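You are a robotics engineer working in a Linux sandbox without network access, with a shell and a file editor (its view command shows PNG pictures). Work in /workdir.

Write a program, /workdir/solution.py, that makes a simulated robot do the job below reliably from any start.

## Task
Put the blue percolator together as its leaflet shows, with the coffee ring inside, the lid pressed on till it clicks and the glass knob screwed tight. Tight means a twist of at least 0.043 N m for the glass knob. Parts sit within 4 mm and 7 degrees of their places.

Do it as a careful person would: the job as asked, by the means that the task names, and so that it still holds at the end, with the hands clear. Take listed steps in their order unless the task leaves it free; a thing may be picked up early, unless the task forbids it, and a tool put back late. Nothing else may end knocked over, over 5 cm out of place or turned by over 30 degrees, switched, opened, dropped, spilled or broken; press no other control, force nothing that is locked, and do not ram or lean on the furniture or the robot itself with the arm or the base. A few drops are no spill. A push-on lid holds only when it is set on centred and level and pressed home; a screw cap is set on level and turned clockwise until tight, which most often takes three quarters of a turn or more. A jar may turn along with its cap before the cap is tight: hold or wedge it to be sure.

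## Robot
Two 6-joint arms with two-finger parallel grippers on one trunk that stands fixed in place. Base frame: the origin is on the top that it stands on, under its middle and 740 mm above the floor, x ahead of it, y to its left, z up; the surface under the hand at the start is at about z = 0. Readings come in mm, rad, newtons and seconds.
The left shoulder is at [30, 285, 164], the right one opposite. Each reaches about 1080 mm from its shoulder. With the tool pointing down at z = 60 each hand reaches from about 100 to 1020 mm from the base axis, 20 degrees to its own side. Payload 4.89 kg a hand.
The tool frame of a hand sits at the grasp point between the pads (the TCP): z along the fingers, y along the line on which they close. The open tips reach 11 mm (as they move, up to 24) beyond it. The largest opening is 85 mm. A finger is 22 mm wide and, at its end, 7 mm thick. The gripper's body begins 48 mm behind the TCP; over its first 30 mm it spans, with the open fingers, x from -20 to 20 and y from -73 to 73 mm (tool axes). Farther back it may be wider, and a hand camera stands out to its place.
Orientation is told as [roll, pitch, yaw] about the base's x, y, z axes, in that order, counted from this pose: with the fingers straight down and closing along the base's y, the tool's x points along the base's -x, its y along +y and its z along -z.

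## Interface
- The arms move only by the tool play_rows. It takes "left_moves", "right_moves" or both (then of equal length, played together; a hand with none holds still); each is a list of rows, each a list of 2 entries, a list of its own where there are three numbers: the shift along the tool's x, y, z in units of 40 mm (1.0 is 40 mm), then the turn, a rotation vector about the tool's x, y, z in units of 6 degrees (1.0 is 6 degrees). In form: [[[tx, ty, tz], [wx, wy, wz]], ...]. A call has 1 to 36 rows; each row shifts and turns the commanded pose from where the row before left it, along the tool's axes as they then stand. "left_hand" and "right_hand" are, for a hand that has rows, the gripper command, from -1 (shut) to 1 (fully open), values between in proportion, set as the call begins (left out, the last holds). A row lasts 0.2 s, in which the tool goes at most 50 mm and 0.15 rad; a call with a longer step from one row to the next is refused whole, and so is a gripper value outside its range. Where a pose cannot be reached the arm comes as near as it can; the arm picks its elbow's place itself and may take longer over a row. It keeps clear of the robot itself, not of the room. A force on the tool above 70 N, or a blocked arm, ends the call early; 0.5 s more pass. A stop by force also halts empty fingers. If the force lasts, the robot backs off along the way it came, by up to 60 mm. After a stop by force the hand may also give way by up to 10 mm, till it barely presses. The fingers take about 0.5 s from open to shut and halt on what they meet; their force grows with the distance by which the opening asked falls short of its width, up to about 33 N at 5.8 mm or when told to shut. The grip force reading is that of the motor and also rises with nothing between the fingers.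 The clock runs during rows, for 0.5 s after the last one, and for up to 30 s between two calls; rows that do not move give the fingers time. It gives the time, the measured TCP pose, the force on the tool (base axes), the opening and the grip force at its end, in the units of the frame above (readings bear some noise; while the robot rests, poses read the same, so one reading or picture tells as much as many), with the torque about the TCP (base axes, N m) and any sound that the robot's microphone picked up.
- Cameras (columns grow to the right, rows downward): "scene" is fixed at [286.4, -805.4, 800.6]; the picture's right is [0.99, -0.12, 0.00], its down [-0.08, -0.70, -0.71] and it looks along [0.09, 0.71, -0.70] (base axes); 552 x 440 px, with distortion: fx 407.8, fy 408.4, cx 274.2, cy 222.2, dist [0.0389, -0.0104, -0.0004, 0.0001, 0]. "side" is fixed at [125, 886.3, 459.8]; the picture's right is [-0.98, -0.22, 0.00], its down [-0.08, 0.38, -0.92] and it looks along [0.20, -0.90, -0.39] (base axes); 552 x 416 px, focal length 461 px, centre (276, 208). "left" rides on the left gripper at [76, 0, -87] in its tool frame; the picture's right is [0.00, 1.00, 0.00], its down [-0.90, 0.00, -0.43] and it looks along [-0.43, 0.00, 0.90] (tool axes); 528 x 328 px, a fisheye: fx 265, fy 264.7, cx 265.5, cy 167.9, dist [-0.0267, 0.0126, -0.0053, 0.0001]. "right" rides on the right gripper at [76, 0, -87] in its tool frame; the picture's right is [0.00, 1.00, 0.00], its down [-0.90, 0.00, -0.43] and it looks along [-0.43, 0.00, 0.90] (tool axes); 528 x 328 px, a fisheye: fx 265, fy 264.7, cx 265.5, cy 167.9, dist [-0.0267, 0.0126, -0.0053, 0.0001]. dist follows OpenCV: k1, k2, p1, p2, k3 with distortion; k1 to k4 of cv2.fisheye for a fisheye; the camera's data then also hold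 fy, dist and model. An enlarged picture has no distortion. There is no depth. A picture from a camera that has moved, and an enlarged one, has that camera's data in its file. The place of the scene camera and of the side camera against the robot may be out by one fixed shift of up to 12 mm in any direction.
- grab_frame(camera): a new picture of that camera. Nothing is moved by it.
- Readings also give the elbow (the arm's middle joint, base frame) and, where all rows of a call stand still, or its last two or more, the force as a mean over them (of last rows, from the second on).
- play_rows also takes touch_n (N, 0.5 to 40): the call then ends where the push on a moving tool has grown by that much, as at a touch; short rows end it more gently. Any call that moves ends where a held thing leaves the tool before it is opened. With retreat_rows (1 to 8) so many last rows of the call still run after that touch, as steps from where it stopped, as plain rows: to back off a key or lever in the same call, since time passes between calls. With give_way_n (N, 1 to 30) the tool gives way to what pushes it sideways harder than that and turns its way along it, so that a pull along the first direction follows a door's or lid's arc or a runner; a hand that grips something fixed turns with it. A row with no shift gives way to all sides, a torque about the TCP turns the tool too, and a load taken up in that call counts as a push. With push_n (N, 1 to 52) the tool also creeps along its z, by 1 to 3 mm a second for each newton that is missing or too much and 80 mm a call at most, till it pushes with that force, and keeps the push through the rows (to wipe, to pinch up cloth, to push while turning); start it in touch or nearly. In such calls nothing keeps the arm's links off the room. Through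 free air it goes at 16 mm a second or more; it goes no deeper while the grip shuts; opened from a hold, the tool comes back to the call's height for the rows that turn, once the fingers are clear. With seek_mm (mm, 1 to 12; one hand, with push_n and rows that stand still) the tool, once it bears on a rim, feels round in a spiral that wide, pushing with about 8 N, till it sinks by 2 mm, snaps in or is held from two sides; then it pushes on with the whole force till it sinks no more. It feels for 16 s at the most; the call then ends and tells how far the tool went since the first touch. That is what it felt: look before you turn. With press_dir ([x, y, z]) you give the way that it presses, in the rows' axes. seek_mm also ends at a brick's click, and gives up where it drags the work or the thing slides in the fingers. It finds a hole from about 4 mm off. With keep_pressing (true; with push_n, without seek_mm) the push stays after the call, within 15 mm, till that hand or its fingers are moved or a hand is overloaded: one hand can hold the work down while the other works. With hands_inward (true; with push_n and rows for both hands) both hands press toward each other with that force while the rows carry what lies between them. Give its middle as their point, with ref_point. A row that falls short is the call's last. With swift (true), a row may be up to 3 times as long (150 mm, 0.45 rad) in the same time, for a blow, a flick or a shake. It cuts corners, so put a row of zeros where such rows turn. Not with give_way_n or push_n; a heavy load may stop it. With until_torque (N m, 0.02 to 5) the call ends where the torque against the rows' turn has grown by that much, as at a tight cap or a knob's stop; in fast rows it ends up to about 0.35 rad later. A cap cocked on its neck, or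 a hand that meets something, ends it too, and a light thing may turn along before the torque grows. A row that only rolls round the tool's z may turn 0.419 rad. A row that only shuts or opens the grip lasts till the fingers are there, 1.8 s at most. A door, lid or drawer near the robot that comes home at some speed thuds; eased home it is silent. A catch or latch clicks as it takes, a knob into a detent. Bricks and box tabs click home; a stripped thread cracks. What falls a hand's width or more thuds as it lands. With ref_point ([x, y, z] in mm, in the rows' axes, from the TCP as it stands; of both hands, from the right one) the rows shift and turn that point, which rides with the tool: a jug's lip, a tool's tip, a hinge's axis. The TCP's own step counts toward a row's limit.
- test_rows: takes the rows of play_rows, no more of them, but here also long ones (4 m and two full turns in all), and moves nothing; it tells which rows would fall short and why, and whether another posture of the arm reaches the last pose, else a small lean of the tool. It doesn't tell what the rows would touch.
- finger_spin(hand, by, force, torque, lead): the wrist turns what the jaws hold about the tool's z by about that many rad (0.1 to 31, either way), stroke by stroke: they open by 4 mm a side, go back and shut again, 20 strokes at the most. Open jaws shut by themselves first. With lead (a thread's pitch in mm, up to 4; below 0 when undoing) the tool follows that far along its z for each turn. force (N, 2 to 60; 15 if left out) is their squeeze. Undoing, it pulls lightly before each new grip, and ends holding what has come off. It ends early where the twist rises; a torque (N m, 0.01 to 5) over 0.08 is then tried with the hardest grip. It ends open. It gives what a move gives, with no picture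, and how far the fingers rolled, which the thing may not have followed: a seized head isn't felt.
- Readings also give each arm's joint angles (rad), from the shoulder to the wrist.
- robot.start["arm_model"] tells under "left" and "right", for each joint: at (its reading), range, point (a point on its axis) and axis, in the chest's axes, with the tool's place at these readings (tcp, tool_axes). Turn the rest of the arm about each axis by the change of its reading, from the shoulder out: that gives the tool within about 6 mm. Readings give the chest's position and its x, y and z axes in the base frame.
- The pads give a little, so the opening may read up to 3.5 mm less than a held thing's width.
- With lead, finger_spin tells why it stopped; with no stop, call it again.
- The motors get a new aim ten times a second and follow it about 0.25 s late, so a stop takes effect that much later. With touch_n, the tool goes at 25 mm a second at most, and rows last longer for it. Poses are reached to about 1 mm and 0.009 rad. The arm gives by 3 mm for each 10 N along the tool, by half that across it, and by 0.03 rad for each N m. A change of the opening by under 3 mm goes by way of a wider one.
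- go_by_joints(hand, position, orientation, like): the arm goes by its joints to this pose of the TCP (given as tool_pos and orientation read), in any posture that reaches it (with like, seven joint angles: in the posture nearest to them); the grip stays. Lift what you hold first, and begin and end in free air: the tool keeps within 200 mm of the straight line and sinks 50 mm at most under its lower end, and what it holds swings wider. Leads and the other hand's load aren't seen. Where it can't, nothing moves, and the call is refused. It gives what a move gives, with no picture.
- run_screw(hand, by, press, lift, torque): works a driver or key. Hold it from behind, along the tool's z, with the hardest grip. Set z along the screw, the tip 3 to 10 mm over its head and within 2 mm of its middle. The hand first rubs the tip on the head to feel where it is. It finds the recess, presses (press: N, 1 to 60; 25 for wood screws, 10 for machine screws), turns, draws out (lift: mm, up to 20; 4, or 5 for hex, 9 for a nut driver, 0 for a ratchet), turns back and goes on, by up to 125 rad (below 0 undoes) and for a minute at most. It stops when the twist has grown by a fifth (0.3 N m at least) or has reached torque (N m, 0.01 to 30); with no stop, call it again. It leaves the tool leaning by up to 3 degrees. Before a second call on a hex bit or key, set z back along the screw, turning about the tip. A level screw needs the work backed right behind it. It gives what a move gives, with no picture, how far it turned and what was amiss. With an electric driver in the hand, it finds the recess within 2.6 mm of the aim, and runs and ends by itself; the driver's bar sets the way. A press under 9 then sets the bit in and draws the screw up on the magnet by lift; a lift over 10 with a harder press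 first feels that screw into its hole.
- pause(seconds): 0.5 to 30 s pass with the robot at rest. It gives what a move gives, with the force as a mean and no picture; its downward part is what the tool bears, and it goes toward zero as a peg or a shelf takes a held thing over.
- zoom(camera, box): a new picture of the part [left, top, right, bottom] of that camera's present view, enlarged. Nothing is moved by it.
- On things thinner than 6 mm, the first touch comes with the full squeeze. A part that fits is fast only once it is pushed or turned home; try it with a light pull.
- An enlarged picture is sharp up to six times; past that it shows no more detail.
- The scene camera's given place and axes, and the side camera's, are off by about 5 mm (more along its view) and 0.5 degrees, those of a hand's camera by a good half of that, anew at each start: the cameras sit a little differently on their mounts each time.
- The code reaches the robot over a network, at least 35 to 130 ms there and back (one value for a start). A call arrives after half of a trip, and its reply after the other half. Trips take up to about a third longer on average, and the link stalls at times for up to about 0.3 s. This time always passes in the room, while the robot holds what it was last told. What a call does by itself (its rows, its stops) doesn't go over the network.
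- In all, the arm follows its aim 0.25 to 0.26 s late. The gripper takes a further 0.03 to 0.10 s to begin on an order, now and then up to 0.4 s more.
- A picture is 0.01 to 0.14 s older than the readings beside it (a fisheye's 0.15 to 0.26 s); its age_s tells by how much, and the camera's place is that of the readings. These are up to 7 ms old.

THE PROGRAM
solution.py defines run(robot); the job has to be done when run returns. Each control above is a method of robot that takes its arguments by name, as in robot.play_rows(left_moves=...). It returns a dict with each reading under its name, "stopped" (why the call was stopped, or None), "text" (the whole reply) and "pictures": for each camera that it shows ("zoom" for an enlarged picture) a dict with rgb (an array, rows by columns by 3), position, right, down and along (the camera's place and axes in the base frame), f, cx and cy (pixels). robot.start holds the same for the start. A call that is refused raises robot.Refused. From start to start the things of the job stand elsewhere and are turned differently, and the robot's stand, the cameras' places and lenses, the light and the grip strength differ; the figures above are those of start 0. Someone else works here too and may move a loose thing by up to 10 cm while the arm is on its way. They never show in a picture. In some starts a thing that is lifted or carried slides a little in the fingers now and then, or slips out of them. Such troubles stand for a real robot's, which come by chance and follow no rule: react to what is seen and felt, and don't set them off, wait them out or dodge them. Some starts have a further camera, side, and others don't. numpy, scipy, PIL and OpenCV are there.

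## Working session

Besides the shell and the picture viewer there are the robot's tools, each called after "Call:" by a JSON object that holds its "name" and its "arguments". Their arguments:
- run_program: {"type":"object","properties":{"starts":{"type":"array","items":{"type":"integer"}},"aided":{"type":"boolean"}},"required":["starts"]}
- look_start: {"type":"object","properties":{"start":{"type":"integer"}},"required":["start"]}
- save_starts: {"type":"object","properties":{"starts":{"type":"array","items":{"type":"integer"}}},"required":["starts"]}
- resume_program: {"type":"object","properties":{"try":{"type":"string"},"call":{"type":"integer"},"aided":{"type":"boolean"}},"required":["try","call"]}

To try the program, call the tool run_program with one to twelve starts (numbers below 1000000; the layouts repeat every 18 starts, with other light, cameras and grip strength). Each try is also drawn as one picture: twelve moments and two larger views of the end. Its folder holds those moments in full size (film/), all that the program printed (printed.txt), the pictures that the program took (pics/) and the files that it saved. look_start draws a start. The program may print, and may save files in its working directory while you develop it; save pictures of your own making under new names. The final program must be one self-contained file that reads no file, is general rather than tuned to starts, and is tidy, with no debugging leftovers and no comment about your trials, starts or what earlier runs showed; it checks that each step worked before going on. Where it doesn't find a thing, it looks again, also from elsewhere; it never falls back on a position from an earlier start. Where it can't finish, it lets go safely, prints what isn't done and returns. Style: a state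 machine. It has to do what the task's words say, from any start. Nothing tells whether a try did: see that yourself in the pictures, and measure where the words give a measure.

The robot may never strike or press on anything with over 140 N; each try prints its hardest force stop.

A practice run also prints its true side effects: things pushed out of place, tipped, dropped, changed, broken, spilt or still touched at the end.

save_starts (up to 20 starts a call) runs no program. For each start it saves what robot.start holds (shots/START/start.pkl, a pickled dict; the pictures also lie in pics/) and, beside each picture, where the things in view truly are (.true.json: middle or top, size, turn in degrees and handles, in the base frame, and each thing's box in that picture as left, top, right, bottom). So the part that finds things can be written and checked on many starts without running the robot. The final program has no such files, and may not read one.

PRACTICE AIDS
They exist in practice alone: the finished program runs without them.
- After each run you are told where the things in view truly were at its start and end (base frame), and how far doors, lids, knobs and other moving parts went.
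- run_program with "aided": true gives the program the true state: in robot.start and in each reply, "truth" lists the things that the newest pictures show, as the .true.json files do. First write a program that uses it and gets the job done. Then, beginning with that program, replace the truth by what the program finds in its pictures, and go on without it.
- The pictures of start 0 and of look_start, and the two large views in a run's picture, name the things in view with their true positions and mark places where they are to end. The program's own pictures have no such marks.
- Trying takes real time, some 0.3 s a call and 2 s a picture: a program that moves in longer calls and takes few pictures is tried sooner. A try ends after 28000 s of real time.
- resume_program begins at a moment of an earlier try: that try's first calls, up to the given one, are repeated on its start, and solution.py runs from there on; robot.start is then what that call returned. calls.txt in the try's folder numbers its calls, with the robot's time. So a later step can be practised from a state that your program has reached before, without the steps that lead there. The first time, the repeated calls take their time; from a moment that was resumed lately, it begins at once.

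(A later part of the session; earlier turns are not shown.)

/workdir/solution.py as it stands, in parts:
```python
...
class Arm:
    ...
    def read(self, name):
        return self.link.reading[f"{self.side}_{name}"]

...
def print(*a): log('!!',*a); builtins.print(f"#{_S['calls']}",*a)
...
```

```bash
cd /workdir && cat src/40_cell.py; sed -n 1,300p src/60_job.py
```

```text
# ---------------------------------------------------------- room to move in

TRUNK = [((0, 0, 0), (0, 0, 900), 22), ((-90, 0, 65), (50, 0, 65), 38), ((0, 0, 0), (0, 0, 20), 58),
         ((-270, 0, 0), (-270, 0, 700), 90)]
LEAFLET = [((95 + 0.73 * z, -500, z), (95 + 0.73 * z, 500, z), 60) for z in (30, 90, 150, 210)]
OPEN_SPOT = np.array([350.0, 0.0, 0.0])
SAFE_HEIGHT = 195.0  # over everything on the table
OWN_MARGIN = 14.0    # the robot keeps this much further from its own limbs
LEAST_SPAN = 156.0   # from shoulder to wrist, with the elbow folded as far as the robot allows
MOST_ROLL = 2.75


@lru_cache
def hand_tree(opening):
    """Points all through the hand, for asking how far something is from it."""
    points = []
    for corners in hand_blocks(opening):
        a, b, c, d = corners[:4]
        lengths = np.linalg.norm([b - a, c - d, d - a, c - b, corners[4] - a], axis=1)
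        counts = (np.array([max(lengths[:2]), max(lengths[2:4]), lengths[4]]) / 4).astype(int) + 2
        face = np.linspace(np.linspace(a, b, counts[0]), np.linspace(d, c, counts[0]), counts[1])
        points.append(np.linspace(face, face + corners[4] - a, counts[2]).reshape(-1, 3))
    return cKDTree(np.concatenate(points), leafsize=32)


def room(arm, pose, opening, obstacles, load=None):
    """The least gap, up to 30 mm, between the arm at this pose and the table or the obstacles (balls x, y, z, radius).

    load is the held part's body and its pose in the tool frame."""
    links = arm.links(pose)
    if links is None or abs(arm.roll(pose)) > MOST_ROLL + 0.15:
        return -np.inf
    high = obstacles[obstacles[:, 2] + obstacles[:, 3] > 70]
    gaps = [30.0] + [(gap_to_rod(high[:, :3], a, b) - high[:, 3] - radius).min() for a, b, radius in links[1:]]
    gaps += [carried(pose, hand_blocks(opening)[10:])[..., 2].min(), links[-2][0][2] - links[-2][2]]
    gaps.append(np.linalg.norm(links[4][1] - arm.base) - LEAST_SPAN)
    own = [(a, b, radius + times * OWN_MARGIN) for (a, b, radius), times in zip(links, (1, 1, 1, 0, 0, 2))]
    balls = np.concatenate([obstacles, beads(own)])
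    points, radii = carried(np.linalg.inv(pose), balls[:, :3]), balls[:, 3]
    tree, big = hand_tree(round(opening / 3) * 3), radii > 20
    near = np.linalg.norm(points - np.clip(points, tree.mins, tree.maxes), axis=1) - radii < 30
    for group, bound in ((near & big, 130), (near & ~big, 38)):
        gaps.append(np.min(tree.query(points[group], distance_upper_bound=bound)[0] - radii[group], initial=30))
    if load:
        body, held = load
        axis = carried(held, [UP * 0, UP * body.height])
        gaps.append((gap_to_rod(points[big], *axis) - radii[big]).min() - body.radius + 12)
    return min(gaps)


class Cell:
    """What stands where, and the ways that the arms have among it."""

    def __init__(self, arms):
        self.arms, self.places = arms, {}
        self.far_edge = 0.0  # the farthest that a part has stood; beyond it the leaflet leans back

    def other(self, arm):
        return self.arms[arm is self.arms[0]]

    def widen(self, parts):
        """Move the far edge out to where these parts stand."""
        self.far_edge = max([self.far_edge] + [self.places[part][0, 3] + part.body.radius for part in parts])

    def obstacles(self, arm, without=(), other_pose=None):
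        """The trunk, the other arm, the parts and the leaflet, as balls."""
        other = self.other(arm)
        pose = other.aim if other_pose is None else other_pose
        limbs = [(a, b, radius + OWN_MARGIN) for a, b, radius in other.links(pose) or []]
        balls = [beads(TRUNK + limbs + [(*carried(pose, [-UP * 100, -UP * 60]), 100)])]
        for part, place in self.places.items():
            if part not in without:
                balls.append(np.pad(carried(place, part.body.skin), ((0, 0), (0, 1))))
        if POT in self.places:
            extras = beads(HANDLE_AND_SPOUT)
            balls.append(np.c_[carried(self.places[POT], extras[:, :3]), extras[:, 3]])
            balls.append(beads(LEAFLET) + [self.far_edge, 0, 0, 0])
        return np.concatenate(balls)

    def is_free(self, part, place):
        """Whether the part could rest here, clear of the robot's feet and of the other parts."""
        taken = [(arm.base, 75) for arm in self.arms] + [(UP, 50)]
        taken += [(where[:3, 3], other.body.radius) for other, where in self.places.items() if other is not part]
        ends = carried(place, [UP * 0, UP * part.body.height])[:, :2]
        return all(gap_to_rod(middle[:2], *ends) > radius + part.body.radius - 6 for middle, radius in taken)

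    def route(self, arm, goal, opening, load=None):
        """A clear path to the goal: straight up, across above everything, straight down. None if there is none."""
        def raised(pose, more=0.0):
            lowest = pose[2, 3] - 28 if load is None else carried(pose @ load[1], load[0].skin)[:, 2].min()
            return shifted(pose, UP * (max(0.0, SAFE_HEIGHT - lowest) + more))

        def at_ease(pose):
            away = (arm.wrist(pose) - arm.base) * [1, 1, 0]
            return shifted(pose, limited(420 * unit(away) - away, 150))

        def in_the_open(pose):
            return shifted(pose, limited((OPEN_SPOT - arm.wrist(pose)) * [1, 1, 0], 150))

        obstacles = self.obstacles(arm)
        for more, detour in product((0, 70), (None, at_ease, in_the_open)):
            start, end = raised(arm.aim, more), raised(goal, more)
            stops = [start, detour(start), detour(end), end] if detour else [start, end]
            across = [pose for a, b in zip(stops, stops[1:]) for pose in arm.sweep(a, b)]
            least = min(8.0, room(arm, start, opening, obstacles, load) - 1)
            if all(room(arm, pose, opening, obstacles, load) > least for pose in across):
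                return arm.line(arm.aim, start) + across + arm.line(end, goal)
        return None

    def parking(self, arm):
        """A pose out of the other arm's way: as far round to its own side as its shoulder has room."""
        obstacles, best = self.obstacles(arm, other_pose=frame([400, -arm.sign * 700, 400], FINGERS_DOWN)), None
        for heading in np.arange(0, 1.3, 0.15):
            axes = turn(UP * arm.sign * heading)
            pose = frame(arm.base * [1, 1, 0] + axes @ [480, -arm.sign * arm.offset, 400], axes @ FINGERS_DOWN)
            if best is not None and room(arm, pose, 85, obstacles) < 15:
                break
            best = pose
        return best

    def grasps(self, part, place, usual_arm):
        """Yields the ways to take the part from this place, as (arm, tool pose), the best first."""
        opening, options = part.span(place) + part.slack, []
        obstacles = {arm: self.obstacles(arm, [part], self.parking(self.other(arm))) for arm in self.arms}
        leans = [lean for lean in (0, 10, 20, 30, 40, 50, -10, -20) if lean <= part.lean]
        if tumbled(place):
            leans = [0, 20] if part.wheel else [50, -40, 25, -20, 0]
        across = place[:3, 1 if part.on_edge(place) else 2]  # square to the line on which the fingers close
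        for arm, lean, yaw in product(self.arms, np.radians(leans), np.radians(np.arange(0, 360, 15))):
            pose = part.grasp(place, yaw_of(place) + yaw, lean)
            stretch = np.hypot(*(arm.wrist(pose) - arm.base)[:2])
            cost = (120 * slant(pose, place) + 8 * (lean < 0) + 3 * abs(arm.roll(pose)) + 5 * (arm is not usual_arm)
                    + 6 * (not arm.calibrated) + max(0, stretch - 600) / 10 + max(0, 230 - stretch) / 3)
            if abs(pose[:3, 1] @ across) < 0.15 and abs(arm.roll(pose)) < MOST_ROLL and arm.links(pose):
                heapq.heappush(options, (cost, len(options), False, arm, pose))
        while options:
            cost, number, checked, arm, pose = heapq.heappop(options)
            if checked:
                yield arm, pose
                continue
            gap = np.inf
            for rise in (0, 50, 100, 150, 210):
                gap = gap if gap < 7 else min(gap, room(arm, shifted(pose, UP * rise), opening, obstacles[arm]))
            if gap >= 7:
                heapq.heappush(options, (cost + 1.5 * max(0, 22 - gap), number, True, arm, pose))

    def can_stand_up(self, part, place):
        """Whether a hand can take the lying part from so near its top that it can stand it on its foot."""
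        return any(slant(pose, place) < tilt_of(place) - 0.6 for _, pose in self.grasps(part, place, None))
# ------------------------------------------------------------------ the job

SURVEY_STOPS = [[(430, 280), (380, 30), (150, 150)],
                [(330, 460), (480, 130), (260, 60), (230, 280)],
                [(470, 400), (300, 180), (120, 90)]]
CALIBRATION_STOPS = [(-2.4, (0, 0, 85)), (-1.2, (35, 50, 190)), (0.0, (0, -45, 95)),
                     (0.7, (-50, 0, 190)), (1.6, (10, 45, 90)), (2.5, (30, -50, 180))]
SPARE_SPOTS = np.array([(320.0, y, 0.0) for y in (200, -200, 100, -100, 300, -300, 0)])
FAIR_FIT, CLEAR_FIT, SURE_FIT = 0.33, 0.44, 0.54  # how well a part's edges must agree with a picture's
MOST_SETBACKS = 10                                # for one part
CLEAR_HEIGHT = 260.0                              # of the TCP, over the finished percolator
WHEEL_TILT, WHEEL_SLIDE = 0.65, 35.0              # a wheel is let go this far tipped, and the fingers drawn from under it
ROD_PLAY = 1.2                                    # how far a part on the stem's rod can shift aside
THREAD_DEPTH, THREAD_ANGLE = 6.0, 4 * np.pi
TWIST = 0.13                                      # N m: three times what counts as tight, to stand out from the noise


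def shifts(*vectors):
    """Freedom for a fit: shifts along these vectors."""
    return [[*vector, 0, 0, 0] for vector in vectors]


def sliding(part, place, reach):
    """Freedom to slide on a level, and to swivel if the part lies on its side."""
    x, y, z = place[:3, :3]
    swivel = z * reach / (part.body.height / 2 + 20)
    return shifts(reach * x, reach * y) + [[*np.cross(UP * part.body.height / 2, swivel), *swivel]] * int(abs(z[2]) < 0.9)


def tipping(angle):
    """Freedom to tip either way."""
    return [[0, 0, 0, angle, 0, 0], [0, 0, 0, 0, angle, 0]]


class Setback(Exception):
    """A step didn't work. Once the hand is clear the job goes on, in the state named by then if there is one."""

    def __init__(self, why, then=None):
        super().__init__(why)
        self.then = then


class Job:
    """The state machine. Each state is a method that returns the name of the next."""

    def __init__(self, robot):
        self.link = Link(robot)
        self.cell = Cell([Arm(self.link, "left"), Arm(self.link, "right")])
        self.places = self.cell.places
        self.stack = [POT]            # what is assembled
        self.spots = {}               # further places where a part may be
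        self.first_views = []         # of the table as it was
        self.arm = self.cell.arms[0]  # the arm at work
        self.pickup = None            # its pose for taking the next part
        self.span = 0.0               # the opening that then holds it
        self.homes = []               # the spots on the table where the hand has reached for that part
        self.fit_to_go = False        # whether it was taken upright from the table
        self.held = None              # its pose in the tool frame, while it is held
        self.turned = 0.0             # how far the knob is turned on
        self.surveys = 0
        self.setbacks = []

    def run(self):
        state = "survey"
        while state != "end":
            try:
                state = getattr(self, state)()
            except (Setback, self.link.robot.Refused) as why:
                print(f"{self.part.name}, {state}: {why}")
                self.setbacks.append(why)
                way_out = "recover" if len(self.setbacks) <= MOST_SETBACKS else "give_up"
                state = {"give_up": "finish", "finish": "end"}.get(state, way_out)

    @property
    def part(self):
        """The part whose turn it is."""
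        return LEAFLET_ORDER[min(len(self.stack), len(LEAFLET_ORDER) - 1)]

    @property
    def handled(self):
        """That part once the hand has been at it, after which it may lie anywhere and anyhow. Else None."""
        return self.part if self.homes else None

    @property
    def load(self):
        return None if self.held is None else (self.part.body, self.held)

    @property
    def percolator(self):
        """The pot and the parts in it or on it, the one at work included."""
        return [part for part, place in self.places.items() if part is POT or (place[2, 3] > 2 and not tumbled(place))]

    @property
    def landmark(self):
        """The part that shows best where the percolator stands."""
        return LID if LID in self.percolator else POT

    @property
    def seat(self):
        return self.seat_of(self.part)

    def seat_of(self, part):
        """The pose in which a part belongs."""
        sunk = THREAD_DEPTH * np.clip(self.turned / THREAD_ANGLE, 0, 1) * (part is KNOB)
        return frame([*self.places[part.guide][:2, 3], part.seat - sunk])

    def top_of(self, parts):
        return max(self.places[part][2, 3] + part.body.height for part in parts)

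    @property
    def gripping(self):
        return abs(self.arm.opening - self.span) < 3.5

    @property
    def endwise(self):
        """Whether the part is taken by its ends."""
        return self.span != self.part.width

    @property
    def foot_height(self):
        return (self.arm.pose @ self.held)[2, 3]

    # Moving.

    def check(self, stopped=None):
        if self.held is not None and not self.gripping:
            raise Setback("it slipped out of the fingers")
        if stopped:
            raise Setback(stopped)

    def travel(self, goal, opening=None, arm=None, then=()):
        """Go to a pose over the top of everything, if there is a way there and on through the poses in then."""
        arm = arm or self.arm
        path = self.cell.route(arm, goal, max(arm.opening, opening or 0), self.load if arm is self.arm else None)
        if path is None or not arm.reaches(path, then):
            return False
        self.check(arm.follow(path, opening, rest=2))
        return True

    def park(self, arm):
        goal = self.cell.parking(arm)
        if np.linalg.norm(goal[:3, 3] - arm.aim[:3, 3]) > 20:
            self.travel(goal, arm=arm)

    def lower(self, distance, force=4.0, step=5.0):
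        """Go straight down till the hand feels this force. Returns whether it did."""
        stopped = self.arm.move(shifted(self.arm.aim, -UP * distance), step, touch_n=force) if distance > 1 else None
        self.check()
        return stopped is not None

    def rise(self, distance):
        """Go up. Where the robot's own body is in the way, edge round it."""
        arm, goal = self.arm, shifted(self.arm.aim, UP * distance)
        stopped = arm.move(goal, 15.0, rest=2) if distance > 0 else None
        if stopped == FELL_SHORT:
            for aside in chain(circle(5, 8), circle(12, 8), circle(25, 8)):
                beside = shifted(arm.aim, aside)
                path = [beside] + arm.line(beside, shifted(goal, aside), 15.0)
                if arm.reaches(path[:1], then=path[1:]):
                    stopped = arm.follow(path, rest=2, touch_n=8.0)
                    break
        self.check(stopped)

    def close_on(self, pose):
        """Lower the open fingers round the part, down to this pose, and shut them on it."""
        if self.lower(self.arm.aim[2, 3] - pose[2, 3]) and self.arm.pose[2, 3] - pose[2, 3] > 3:
            raise Setback("the fingers didn't get round it")
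        self.check(self.arm.settle(pose))
        self.arm.grip(0)
        if not self.gripping:
            raise Setback("the fingers didn't close on it")

    def let_go(self, wider=14.0, draw_back=False):
        """Open the fingers and lift the hand clear."""
        self.held = None
        self.arm.grip(self.arm.opening + (6.0 if self.arm.opening > 55 else wider))
        if draw_back:
            self.check(self.arm.move(self.arm.aim @ frame(-UP * WHEEL_SLIDE), 4.0, touch_n=8.0))
        self.rise(CLEAR_HEIGHT - self.arm.aim[2, 3])

    def set_down(self):
        """Lower the held part till it rests, and let go."""
        self.lower(self.foot_height + 15)
        self.let_go(draw_back=self.endwise)

    def over_middle(self, height, aside=0.0):
        """The tool's pose that holds the part upright at this height over its seat, or that far aside from the camera."""
        place = frame([*self.seat[:2, 3], height], turn(UP * yaw_of(self.arm.aim)))
        return place @ frame([aside, 0, 0]) @ np.linalg.inv(self.held)

    def centre(self, height, play=0.0):
        """Hold the part at this height over its seat, or by up to play nearer to the pot's axis."""
        inward = limited((self.places[POT] - self.seat)[:3, 3] * [1, 1, 0], play)
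        self.check(self.arm.settle(shifted(self.over_middle(height), inward), self.held[:3, 3]))

    def holding(self, spot, obstacles, tilt=0.0):
        """The tool's poses in which the held part rests on this spot, the roomiest and nearest first."""
        arm, opening = self.arm, self.span + 14
        poses = [self.part.resting(spot, way, tilt) @ np.linalg.inv(self.held) for way in np.radians(np.arange(0, 360, 15))]
        return sorted((pose for pose in poses if abs(arm.roll(pose)) < MOST_ROLL - 0.2),
                      key=lambda pose: abs(arm.roll(pose) - arm.roll(arm.aim)) - min(12, room(arm, pose, opening, obstacles)))

    def carry_home(self):
        """Bring the held part over a free spot, upright if the hand can set it down so. Returns its place there, or None."""
        part, cell, obstacles = self.part, self.cell, self.cell.obstacles(self.arm)
        spots = [*self.homes, *SPARE_SPOTS]
        untried = [spot for spot in spots if sum(np.linalg.norm(spot - home) < 30 for home in self.homes) < 2]
        lying = [(spot, side * tilt) for spot in untried for tilt in np.radians(part.tumbles[:1]) for side in (1, -1)]
        for spot, tilt in [(spot, WHEEL_TILT * self.endwise) for spot in spots] + lying:
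            for pose in self.holding(spot, obstacles, tilt):
                place = pose @ self.held
                if (room(self.arm, pose, self.span + 14, obstacles) > (25 if self.endwise else 3) and cell.is_free(part, place)
                        and (not tumbled(place) or cell.can_stand_up(part, place))
                        and self.travel(shifted(pose, UP * 25), then=[pose])):
                    return place
        return None

    # Looking.

    def peek(self, axes):
        """The pose with these axes in which the camera looks into the pot, past the fingers and what they hold."""
        camera = self.places[POT][:3, 3] + UP * POT.body.height - 300 * axes[:, 2]
        return frame(camera - axes @ self.arm.mount[:3, 3], axes)

    def lookout(self, roll, higher):
        """The upright hand's pose for peeking at this angle of the wrist, from so much higher."""
        return shifted(self.peek(hand_axes(self.arm.yaw_over(self.places[POT][:3, 3], roll))), UP * higher)

    def rim_in_sight(self, pose):
        """The share of the landmark's rim that the camera would see past the held part, with the tool at this pose."""
        radius, height = self.landmark.marks[0]
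        rim = carried(np.linalg.inv(pose @ self.held) @ self.places[self.landmark], circle(radius, 48) + UP * height)
        return 1 - self.part.body.hides(rim, (np.linalg.inv(self.held) @ self.arm.mount)[:3, 3]).mean()

    def in_the_way(self, part):
        """What may hide the part, as (body, pose)."""
        places = {other: self.places[other] for other in self.percolator}
        if self.held is not None:
            places[self.part] = self.arm.pose @ self.held
        return [(other.body, place) for other, place in places.items() if other is not part]

    def close_up(self, part, place, margin):
        points = carried(place, part.body.skin[part.body.skin[:, 2] >= (130 if part is POT else 0)])
        return self.arm.close_up(np.concatenate([points + shift for shift in circle(margin, 4)]))

    def match(self, view, part, place, freedom, least=CLEAR_FIT):
        """The part's pose near this place in the view, or None if the view doesn't show it there."""
        if view is None:
            return None
        pose, quality = view.fit(part.body, place, freedom, self.in_the_way(part))
        return pose if part.credit(pose, quality) >= least else None

    def look(self, part, place, reach=10.0, least=CLEAR_FIT):
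        """Look for the part close to this place. Returns the view, and its pose or None."""
        view = self.close_up(part, place, reach + 3)
        unknown_depth = [] if self.arm.calibrated else shifts((0, 0, 10))
        return view, self.match(view, part, place, sliding(part, place, reach) + unknown_depth, least)

    def look_around(self, part, reach=10.0):
        """Look for the part where it was, then round about. Returns the view, and its pose or None."""
        last = self.places[part]
        view, place = self.look(part, last, reach)
        if place is None:
            wide = self.arm.picture()
            wide.pose = shifted(wide.pose, -UP * last[2, 3])
            spots = [spot for _, spot in likely_spots([wide], part, last[:2, 3], (170, 170), least=0.03)]
            for spot in [spot for spot in spots if part in self.percolator or self.cell.is_free(part, spot)][:3]:
                view, place = self.look(part, frame([*spot[:2, 3], last[2, 3]], last[:3, :3]))
                if place is not None:
                    break
        return view, place

    def look_any_way(self, part):
        """The pose that fits best among all in which the part can rest about its last place, or None."""
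        last = self.places[part]
        spot = part.middle(last) * [1, 1, 0]
        poses = [last] + [part.resting(spot, way, tilt) for tilt in np.radians([0, *part.tumbles])
                          for way in np.radians(np.arange(0, 360, 20) if np.sin(tilt) > 0.5 else [0])]
        points = np.concatenate([carried(pose, part.body.skin) for pose in poses])
        view = self.arm.close_up(np.concatenate([points + shift for shift in circle(25, 4)]))
        if view is None:
            return None
        reach = 28 if part.wheel else 8 + part.body.height / 10
        fits = [view.fit(part.body, pose, sliding(part, pose, reach), self.in_the_way(part)) for pose in poses]
        pose, quality = max(fits, key=lambda fit: part.credit(*fit) + 0.04 * (fit is fits[0]))
        on_leaflet = tumbled(pose) and part.middle(pose)[0] > self.cell.far_edge  # its drawings can pass for a lying part
        return pose if part.credit(pose, quality) >= CLEAR_FIT and not on_leaflet else None

    def sight_percolator(self):
        """Look for the landmark, and update the places of all that is assembled. Returns the view, and its pose or None."""
        view, place = self.look_around(self.landmark, 8.0)
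        if place is not None:
            shift = (place - self.places[self.landmark])[:3, 3] * [1, 1, 0]
            self.places.update({part: shifted(self.places[part], shift) for part in self.percolator})
        return view, place

    def locate_percolator(self):
        view, place = self.sight_percolator()
        if place is None:
            raise Setback("the pot isn't where it was", then="seek_pot")
```

```bash
cd /workdir && sed -n 300,670p src/60_job.py; grep -n -B6 -A6 SHORT runs/055_start120/log.txt | cut -c1-200
```

```text
            raise Setback("the pot isn't where it was", then="seek_pot")
        return view

    def measure_hold(self):
        """Update the part's pose in the fingers, where it may have slid or tipped."""
        part, place = self.part, self.arm.pose @ self.held
        freedom = shifts((0, 0, max(9, (part.body.height - part.tips) / 2)))
        if part is not SPRING:  # too small to show how far off it is
            freedom += shifts((3, 0, 0), (0, 1.5, 0))
        if part is STEM:        # long enough for a slight tilt to matter
            freedom += [[-0.03 * part.tips, 0, 0, 0, 0.03, 0]]
        place = self.match(self.close_up(part, place, 9), part, place, freedom, FAIR_FIT)
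        if place is None:
            raise Setback("it sits askew in the fingers", then="put_back")
        self.held = np.linalg.inv(self.arm.pose) @ place

    # Turning the knob.

    def wrist_range(self):
        """The angles of the wrist, in clockwise order, at which the hand has room over the knob."""
        obstacles = self.cell.obstacles(self.arm, [KNOB])

        def free(rolls):
            return list(takewhile(lambda roll: room(self.arm, self.over_seat(KNOB, roll), 60, obstacles) > 12, rolls))

        steps = np.arange(0.1, MOST_ROLL - 0.1, 0.1)
        return free(steps)[::-1] + [0.0] + free(-steps)

    def over_seat(self, part, roll):
        """The upright hand's pose for holding a part in its seat, at this angle of the wrist."""
        seat = self.seat_of(part)
        return part.grasp(seat, self.arm.yaw_over(seat[:3, 3], roll), 0.0)

    def take_in_seat(self, part, roll):
        """Shut the upright hand on a part where it sits."""
        above = UP * (self.top_of(self.percolator) - part.seat - part.tips + 10)
        pose = self.over_seat(part, roll)
        if not self.travel(shifted(pose, above), part.width + part.slack, then=[pose]):
            raise Setback("no way to it")
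        self.locate_percolator()
        self.check(self.arm.settle(shifted(self.over_seat(part, roll), above)))
        self.close_on(self.over_seat(part, roll))

    def stroke(self, rolls):
        """Turn the knob through these angles, pressing so that the pot stays put. Returns whether its twist ended that."""
        arm, stopped = self.arm, None
        self.take_in_seat(KNOB, rolls[0])
        start, rolls = arm.roll(arm.pose), rolls[:1] * 3 + rolls
        for first in range(0, len(rolls), 18):
            path = [frame(arm.aim[:3, 3], self.over_seat(KNOB, roll)[:3, :3]) for roll in rolls[first:first + 18]]
            stopped = arm.follow(path, push_n=11, until_torque=TWIST)
            if stopped:
                break
        self.turned += start - arm.roll(arm.pose)
        self.places[KNOB] = self.seat
        self.let_go(KNOB.slack)
        if stopped and "torque" not in stopped:
            raise Setback(stopped)
        return stopped is not None

    # States.

    def survey(self):
        """Look over the whole table with both hands and note where each loose part is likeliest."""
        if self.surveys == len(SURVEY_STOPS):
            self.setbacks.append(Setback("it isn't to be found where a hand can take it"))
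            return "give_up"
        stops, views, lost = SURVEY_STOPS[self.surveys], [], self.handled
        self.surveys += 1
        for arm in self.cell.arms:
            other = self.cell.other(arm)
            waiting = frame([430, other.sign * 286, 400], FINGERS_DOWN)
            if (self.surveys > 1 and POT in self.places) or not self.travel(waiting, arm=other):
                self.park(other)
            camera_down = hand_axes(0, np.arctan2(-arm.mount[0, 2], arm.mount[2, 2]))
            for x, y in stops:
                if self.travel(frame([x, arm.sign * y, 460] - camera_down @ arm.mount[:3, 3], camera_down), 85, arm):
                    views.append(arm.picture())
        sought = [part for part in LEAFLET_ORDER if part not in self.stack or len(self.stack) == 1]
        found = {part: likely_spots(views, part, fallen=part is lost) if views else [] for part in sought}
        for part in sought:
            self.places.pop(part, None)
        for part in sorted(sought, key=lambda part: (part is lost, -lead(found[part]))):
            free = [spot for _, spot in found[part] if self.cell.is_free(part, spot)]
            if free:
                self.places[part] = with_handle(views, free[0]) if part is POT else free[0]
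            self.spots[part] = [spot for score, spot in found[part][:4] if score > 0.2]
        if lost:
            changes = [spot for _, spot in changed_spots(views, self.first_views, lost) if self.cell.is_free(lost, spot)]
            self.spots[lost] += changes[:5] + [frame(self.homes[0])]
        self.first_views = self.first_views or views
        return "choose"

    def choose(self):
        """Choose the arm and its pose for taking the part, and bring the hand over it."""
        part = self.part
        self.cell.widen(set(self.places) - {self.handled})
        if POT not in self.places or part not in self.places:
            return "survey"
        ways = self.cell.grasps(part, self.places[part], self.arm)
        failed = list(islice(ways, 0 if tumbled(self.places[part]) else len(self.setbacks)))
        for arm, pose in chain(ways, failed):
            self.arm, self.pickup, self.span = arm, pose, part.span(self.places[part])
            self.park(self.cell.other(arm))
            if not arm.calibrated:
                return "calibrate"
            hover = shifted(pose, UP * max(90.0, 225 - pose[2, 3]))
            if self.travel(hover, 85, then=arm.line(hover, pose, 40.0)):
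                return "find"
        return "look_elsewhere"

    def calibrate(self):
        """Find how the hand's camera sits on its mount, by views of the percolator's rim from all round."""
        arm, landmark, sightings = self.arm, self.landmark, []
        radius, height = landmark.marks[0]
        for roll, spot in CALIBRATION_STOPS:
            middle = self.places[landmark][:3, 3] + UP * height
            turns = [hand_axes(arm.yaw_over(middle, roll + more)) for more in (0, 0.35, -0.35)]
            poses = [frame(middle - axes @ np.multiply(spot, [side, side, 1]), axes) for axes in turns for side in (1, -1)]
            if any(self.travel(pose, 85) for pose in poses):
                view, place = self.sight_percolator()
                if place is not None:
                    sightings.append((view, place[:3, 3] + UP * height))
        if len(sightings) < 4:
            raise Setback("too few views of the rim", then="seek_pot")
        correction, misfit = camera_correction(*zip(*sightings), radius, landmark.seat + height)
        if misfit > 0.4:
            raise Setback("the views of the rim don't agree")
        arm.correction, arm.calibrated = correction, True
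        self.locate_percolator()
        return "choose"

    def seek_pot(self):
        """Look from all round for the percolator, which has been moved."""
        for roll in (1.3, -1.3, 2.5, -2.5, 0.0):
            if self.travel(self.lookout(roll, 50)) and self.sight_percolator()[1] is not None:
                if self.held is not None:
                    return "carry" if self.fit_to_go else "put_back"
                return "verify" if self.part in self.percolator else "choose"
        raise Setback("the pot isn't to be found", then="survey" if self.held is None else "put_back")

    def find(self):
        """From above, see that the part is there, or where it has gone. Once handled, it may also have tumbled."""
        part, last = self.part, self.places[self.part]
        may_lie = self.handled and part.tumbles and part not in self.percolator
        place = self.look_any_way(part) if may_lie else self.look_around(part)[1]
        if place is None:
            return "look_elsewhere"
        self.pickup, self.places[part] = place @ np.linalg.inv(last) @ self.pickup, place
        self.cell.widen([] if tumbled(place) else [part])
        if place[:3, 2] @ last[:3, 2] < 0.9:
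            raise Setback("it has tumbled" if tumbled(place) else "it stands upright after all", then="choose")
        if np.linalg.norm(place[:3, 3] - last[:3, 3]) > 8 or place[:3, 2] @ last[:3, 2] < 0.99:
            return "choose"
        return "inspect" if part.on_edge(place) else "approach"

    def inspect(self):
        """Look at an end of the part that stands on its edge, since nothing else shows which way is up."""
        part, hover, last = self.part, self.arm.aim, self.places[self.part]
        if not any(self.travel(shifted(hover, way * last[:3, 2])) for way in (200, -200, 130, -130)):
            raise Setback("no way to look at its ends")
        place = self.look_any_way(part)
        if place is None or not tumbled(place) or not self.travel(hover):
            raise Setback("its ends don't show")
        if place[:3, 2] @ last[:3, 2] < 0:
            self.places[part] = last @ frame(UP * part.body.height, turn([np.pi, 0, 0]))
        return "approach"

    def look_elsewhere(self):
        """Try the part's next likeliest place, or survey anew."""
        part = self.part
        tried = self.places.pop(part)
        self.spots[part] = [spot for spot in self.spots[part]
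                            if np.linalg.norm(spot[:3, 3] - tried[:3, 3]) > 30 and self.cell.is_free(part, spot)]
        if not self.spots[part]:
            return "survey"
        self.places[part] = self.spots[part].pop(0)
        return "choose"

    def approach(self):
        """Bring the fingertips just over the part and line them up by a close look."""
        part, arm = self.part, self.arm
        above = UP * (part.body.height - part.tips + 15)
        arm.grip(self.span + part.slack)
        self.check(arm.move(shifted(self.pickup, above), 5.0, rest=2, touch_n=8.0))
        _, place = self.look(part, self.places[part], 5.0)
        if place is None:
            raise Setback("it isn't where it was", then="choose")
        self.pickup, self.places[part] = place @ np.linalg.inv(self.places[part]) @ self.pickup, place
        self.check(arm.settle(shifted(self.pickup, above)))
        return "grasp"

    def grasp(self):
        """Take the part and lift it."""
        part, arm = self.part, self.arm
        on_table = part not in self.percolator
        if on_table:
            self.homes.insert(0, part.middle(self.places[part]) * [1, 1, 0])
        self.close_on(self.pickup)
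        place = self.places.pop(part)
        held = np.linalg.inv(arm.pose) @ place
        self.held, self.fit_to_go = held if self.endwise else part.pinched(held), on_table and not tumbled(place)
        self.surveys, self.turned = 0, 0.0
        self.link.clicked &= part is KNOB
        self.rise(25)
        return "carry" if self.fit_to_go else "put_back"

    def carry(self):
        """Carry the part to where the camera sees the percolator past it, and measure where the part is to go."""
        part, arm = self.part, self.arm
        obstacles = self.cell.obstacles(arm, [STEM, SPRING, RING, SPREADER, LID])
        poses = [pose for pose in self.holding(self.seat[:3, 3] + UP * part.drop, obstacles)
                 if room(arm, self.peek(pose[:3, :3]), part.width, obstacles, self.load) > 10]
        if not any(self.travel(self.peek(pose[:3, :3]), then=[shifted(pose, UP * 120), pose]) for pose in poses[:8]):
            raise Setback("no way to the pot", then="put_back")
        view = self.locate_percolator()
        if part.guide is not self.landmark:
            place = self.match(view, part.guide, self.places[part.guide], shifts((3, 0, 0), (0, 3, 0)), FAIR_FIT)
            if place is None:
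                raise Setback(f"the {part.guide.name} doesn't show in the pot")
            self.places[part.guide] = place
        return "align"

    def align(self):
        """Measure the part in the fingers, and hold it upright and centred just over its way in."""
        arm, entry = self.arm, self.top_of(self.stack)
        for aside in self.part.aside + np.arange(0, 60, 10):
            high = self.over_middle(entry + 35, aside)
            if self.rim_in_sight(high) > 0.35:
                break
        beside = frame([*high[:2, 3], max(arm.aim[2, 3] - 40, high[2, 3])], high[:3, :3])
        self.check(arm.follow(arm.line(arm.aim, beside) + arm.line(beside, high, 20.0), rest=2))
        self.measure_hold()
        if self.look(self.landmark, self.places[self.landmark], 2.0, FAIR_FIT)[1] is None:
            raise Setback("the pot doesn't show below it")
        self.centre(entry + 8)
        return "insert"

    def insert(self):
        """Lower the part by touch, to its seat or to where it slides on alone, and let it go."""
        part = self.part
        touched = self.lower(self.foot_height - part.seat - (part.drop or 14))
        if not touched and not part.drop:
            self.centre(self.foot_height, ROD_PLAY)
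            touched = self.lower(28, 2.5, 1.5)
        if touched and part.guide is POT and 3.5 < self.foot_height - part.seat < 12:
            self.arm.follow([], rest=3, push_n=9, seek_mm=4, press_dir=(-UP @ self.arm.pose[:3, :3]).tolist())
            self.check()
        short = self.foot_height - part.seat
        if not (short < 50 if part.drop else touched and abs(short) < 6):
            raise Setback(f"it stopped {short:.0f} mm from its seat")
        if part is LID:
            return "press"
        self.rise(5 if touched and part.drop else 0)
        self.places[part] = self.seat
        self.let_go()
        return "verify"

    def verify(self):
        """See that the part sits where the leaflet shows it, if need be from further sides."""
        part, arm = self.part, self.arm
        fastened = self.turned > 0 or (part is LID and self.link.clicked)
        least = CLEAR_FIT if fastened else SURE_FIT
        arm.grip(85)
        view, place = self.look(part, self.seat, 4.0, least)
        for roll in (0.8, -0.8):
            if place is None and self.travel(self.lookout(roll, -70)):
                view, place = self.look(part, self.seat, 8.0, least)
        if place is None:
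            self.places.pop(part, None)
            place = self.match(view, part, shifted(self.seat, UP * 3), sliding(part, self.seat, 10) + tipping(0.09), SURE_FIT)
            if place is None:
                raise Setback("it doesn't show in its seat", then="survey")
            self.places[part] = place
            raise Setback("it sits askew", then="choose")
        off_centre, self.places[part] = np.linalg.norm(place[:3, 3] - self.seat[:3, 3]), place
        if off_centre > (2.0 if part is STEM else 3.0) and not (part.drop or fastened):
            raise Setback("it sits off centre", then="choose")
        return {LID: "press", KNOB: "screw"}.get(part, "advance")

    def press(self):
        """Press the lid home by its collar till it clicks."""
        part, arm = self.part, self.arm
        if self.held is None:
            self.take_in_seat(LID, arm.roll(arm.aim))
        for attempt, force in enumerate((20.0, 32.0, 32.0)):
            self.lower(20, force, 1.0)
            self.rise(0.3 * arm.read("ft_force")[2])
            if attempt and not self.link.clicked:  # if it resists a light pull, the click went unheard
                self.link.clicked = arm.move(shifted(arm.aim, UP * 5), 1.0, touch_n=3.0) is not None
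            if self.link.clicked:
                self.places[LID] = self.seat_of(LID)
                self.let_go()
                return "advance" if part is LID else "screw"
        if part is LID and self.held is None:
            self.held = LID.pinched(np.linalg.inv(arm.pose) @ self.places.pop(LID))
        raise Setback("the lid didn't click", then="put_back" if part is LID else "press")

    def screw(self):
        """Turn the knob clockwise in strokes till it is tight, and try that with a fresh grip."""
        rolls, tight = self.wrist_range(), False
        while self.link.clicked and not tight and self.turned < 2.5 * THREAD_ANGLE:
            tight = self.stroke(rolls) and self.stroke(list(np.linspace(rolls[0], rolls[0] - 0.6, 19)))
        if not self.link.clicked:
            raise Setback("the lid popped up", then="press")
        return "advance" if tight and self.turned > 0.7 * THREAD_ANGLE else "unscrew"

    def unscrew(self):
        """Turn a knob that binds, or won't take, off its thread again."""
        rolls = self.wrist_range()[::-1]
        self.turned = min(self.turned, THREAD_ANGLE)
        while self.turned > -0.5:
            if self.stroke(rolls[:int(10 * self.turned) + 10]):
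                self.setbacks.append(Setback("it turns neither on nor off"))
                return "give_up"
        self.turned = 0.0
        raise Setback("it didn't go tight on its thread", then="choose")

    def advance(self):
        """Count the part as done."""
        self.stack.append(self.part)
        self.setbacks, self.homes, self.surveys = [], [], 0
        return "finish" if KNOB in self.stack else "choose"

    def put_back(self):
        """Set the part down on the table, to take it anew."""
        place = self.carry_home()
        if place is None:
            raise Setback("no way to put it back")
        self.places[self.part] = place if tumbled(place) else frame(place[:3, 3] * [1, 1, 0])
        self.set_down()
        if tumbled(place):
            raise Setback("it still lies on its side")
        return "choose"

    def recover(self):
        """Lift the hand clear, with the part if it still holds it, and take up the job where it now stands."""
        arm, part, then = self.arm, self.part, getattr(self.setbacks[-1], "then", None)
        for each in self.cell.arms:
            each.aim = each.pose
        if self.held is not None and self.gripping:
            self.rise(SAFE_HEIGHT + 5 - self.foot_height)
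            return then or ("carry" if self.fit_to_go and len(self.setbacks) % 2 else "put_back")
        if self.held is not None:
            over_pot = np.hypot(*((arm.pose @ self.held) - self.seat)[:2, 3]) < POT.body.radius
            self.places.update({part: self.seat} if over_pot else {})
            then = None
        self.let_go(8.0)
        return then or ("verify" if part in self.percolator else "choose")

    def give_up(self):
        """Say what isn't done, and stand what is held on the table."""
        print(f"Not done: {', '.join(part.name for part in LEAFLET_ORDER if part not in self.stack)}. "
              f"The {self.part.name}: {self.setbacks[-1]}.")
        if self.held is not None and self.gripping:
            self.carry_home()
            self.set_down()
        return "finish"

    def finish(self):
        """Leave the hands open and clear."""
        self.let_go()
        self.rise(CLEAR_HEIGHT + 70 - self.arm.aim[2, 3])
        return "end"


def run(robot):
    Job(robot).run()
167-   #245 fit glass knob q=0.71 moved=[1.8, -2.2, 0.0] tilt=0.0 err=[0.8, -2.2, 0.0] true tilt 0
168-#245 t=375 approach glass knob
169-   #247 p=[115.7, -304.2, 75.4] F=[0.3, 0.4, -0.2] Tz=0.0 w=57.9 None 
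170-   #248 fit glass knob q=0.83 moved=[-0.3, 0.2, 0.0] tilt=0.0 err=[0.6, -2.0, 0.0] true tilt 0
171-#252 t=388 grasp glass knob
172-   #253 p=[117.8, -304.5, 37.6] F=[-0.1, 0.0, 0.3] Tz=0.02 w=57.9 None 
173:   #256 SHORT p=[118.2, -303.7, 42.3] w=33.6 q=[0.86, -0.24, 0.0, 2.66, 1.87, 2.0, -0.59]  row 1 (row 1: the arm would meet the robot's body; short by 8.0 mm and 0.0 rad) right joints allow 
174-   test_rows: right hand would fall short: row 2, 3 (row 2: the arm would meet the robot's body; short by 9.0 mm and 0.0 rad; no clear
175-   #259 p=[120.7, -301.7, 63.5] F=[-0.5, -0.6, -0.9] Tz=-0.03 w=33.6 None 
176-#259 t=396 carry glass knob
177-   OFF pot [339.9 -91.4] 98.0 p stem[0.1, -0.6] spring[1.1, -0.6] basket[1.1, -0.6] e ring[2.1, 0.4]  plate[1.1, -0.6] lid[0.1, -0.6]
178-   #262 fit lid q=0.76 moved=[-0.4, -2.4, 0.0] tilt=0.0 err=[0.3, -3.1, 0.0] true tilt 0
179-#262 t=401 align glass knob
```

```bash
cd /workdir && dev/build.sh final && cp solution.py tmp/final_056.py && rm -rf tmp/src_056 && cp -r src tmp/src_056 && python -c "import ast;ast.parse(open('solution.py').read());print('ok')" && wc solution.py && awk 'length>130' solution.py | wc -l && (python -m pyflakes solution.py 2>&1 | head); grep -n -i -E "truth|open\(|pickle|debug|trial|start [0-9]|earlier run|TODO|imwrite" solution.py; python - <<'E'
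import ast,re,collections
s=open('/workdir/solution.py').read()
t=ast.parse(s)
names=[n.name for n in ast.walk(t) if isinstance(n,(ast.FunctionDef,ast.ClassDef))]
names+=[x.id for n in t.body if isinstance(n,ast.Assign) for y in n.targets for x in ast.walk(y) if isinstance(x,ast.Name)]
names+=[a.asname or a.name for n in t.body if isinstance(n,(ast.Import,ast.ImportFrom)) for a in n.names]
print([n for n in names if len(re.findall(r'\b'+n+r'\b',s))<2])
E
cat dev/build.sh
```

```text
ok
 1576  9749 78708 solution.py
0
python3.13: No module named pyflakes
855:        def in_the_open(pose):
[]
#!/bin/bash
# build.sh final | dev [experiment.py] | resume TRY CALL [experiment.py]
cd /workdir
python3 - "$@" <<'P'
import sys,glob,re,pickle,base64
s='\n\n'.join(open(f).read().rstrip('\n')+'\n' for f in sorted(glob.glob('src/*.py')))
a=sys.argv[1:]
if a[0]!='final':
    states=re.findall(r'    def (\w+)\(self\):\n',s[s.index('    # States.'):]); res=None
    if a[0]=='resume':
        snaps=pickle.load(open(f'runs/{a[1]}/snap.pkl','rb')); c=int(a[2]); print('state',snaps[c][0])
        res=base64.b64encode(pickle.dumps((c,*snaps[c])))
    s+=f"\nRESUME={res!r}\nSTATES={states}\n"+open('dev/hooks.py').read()
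    if a[-1].endswith('.py'): s+='\n'+open(a[-1]).read()
open('solution.py','w').write(s); compile(s,'solution.py','exec')
P
```

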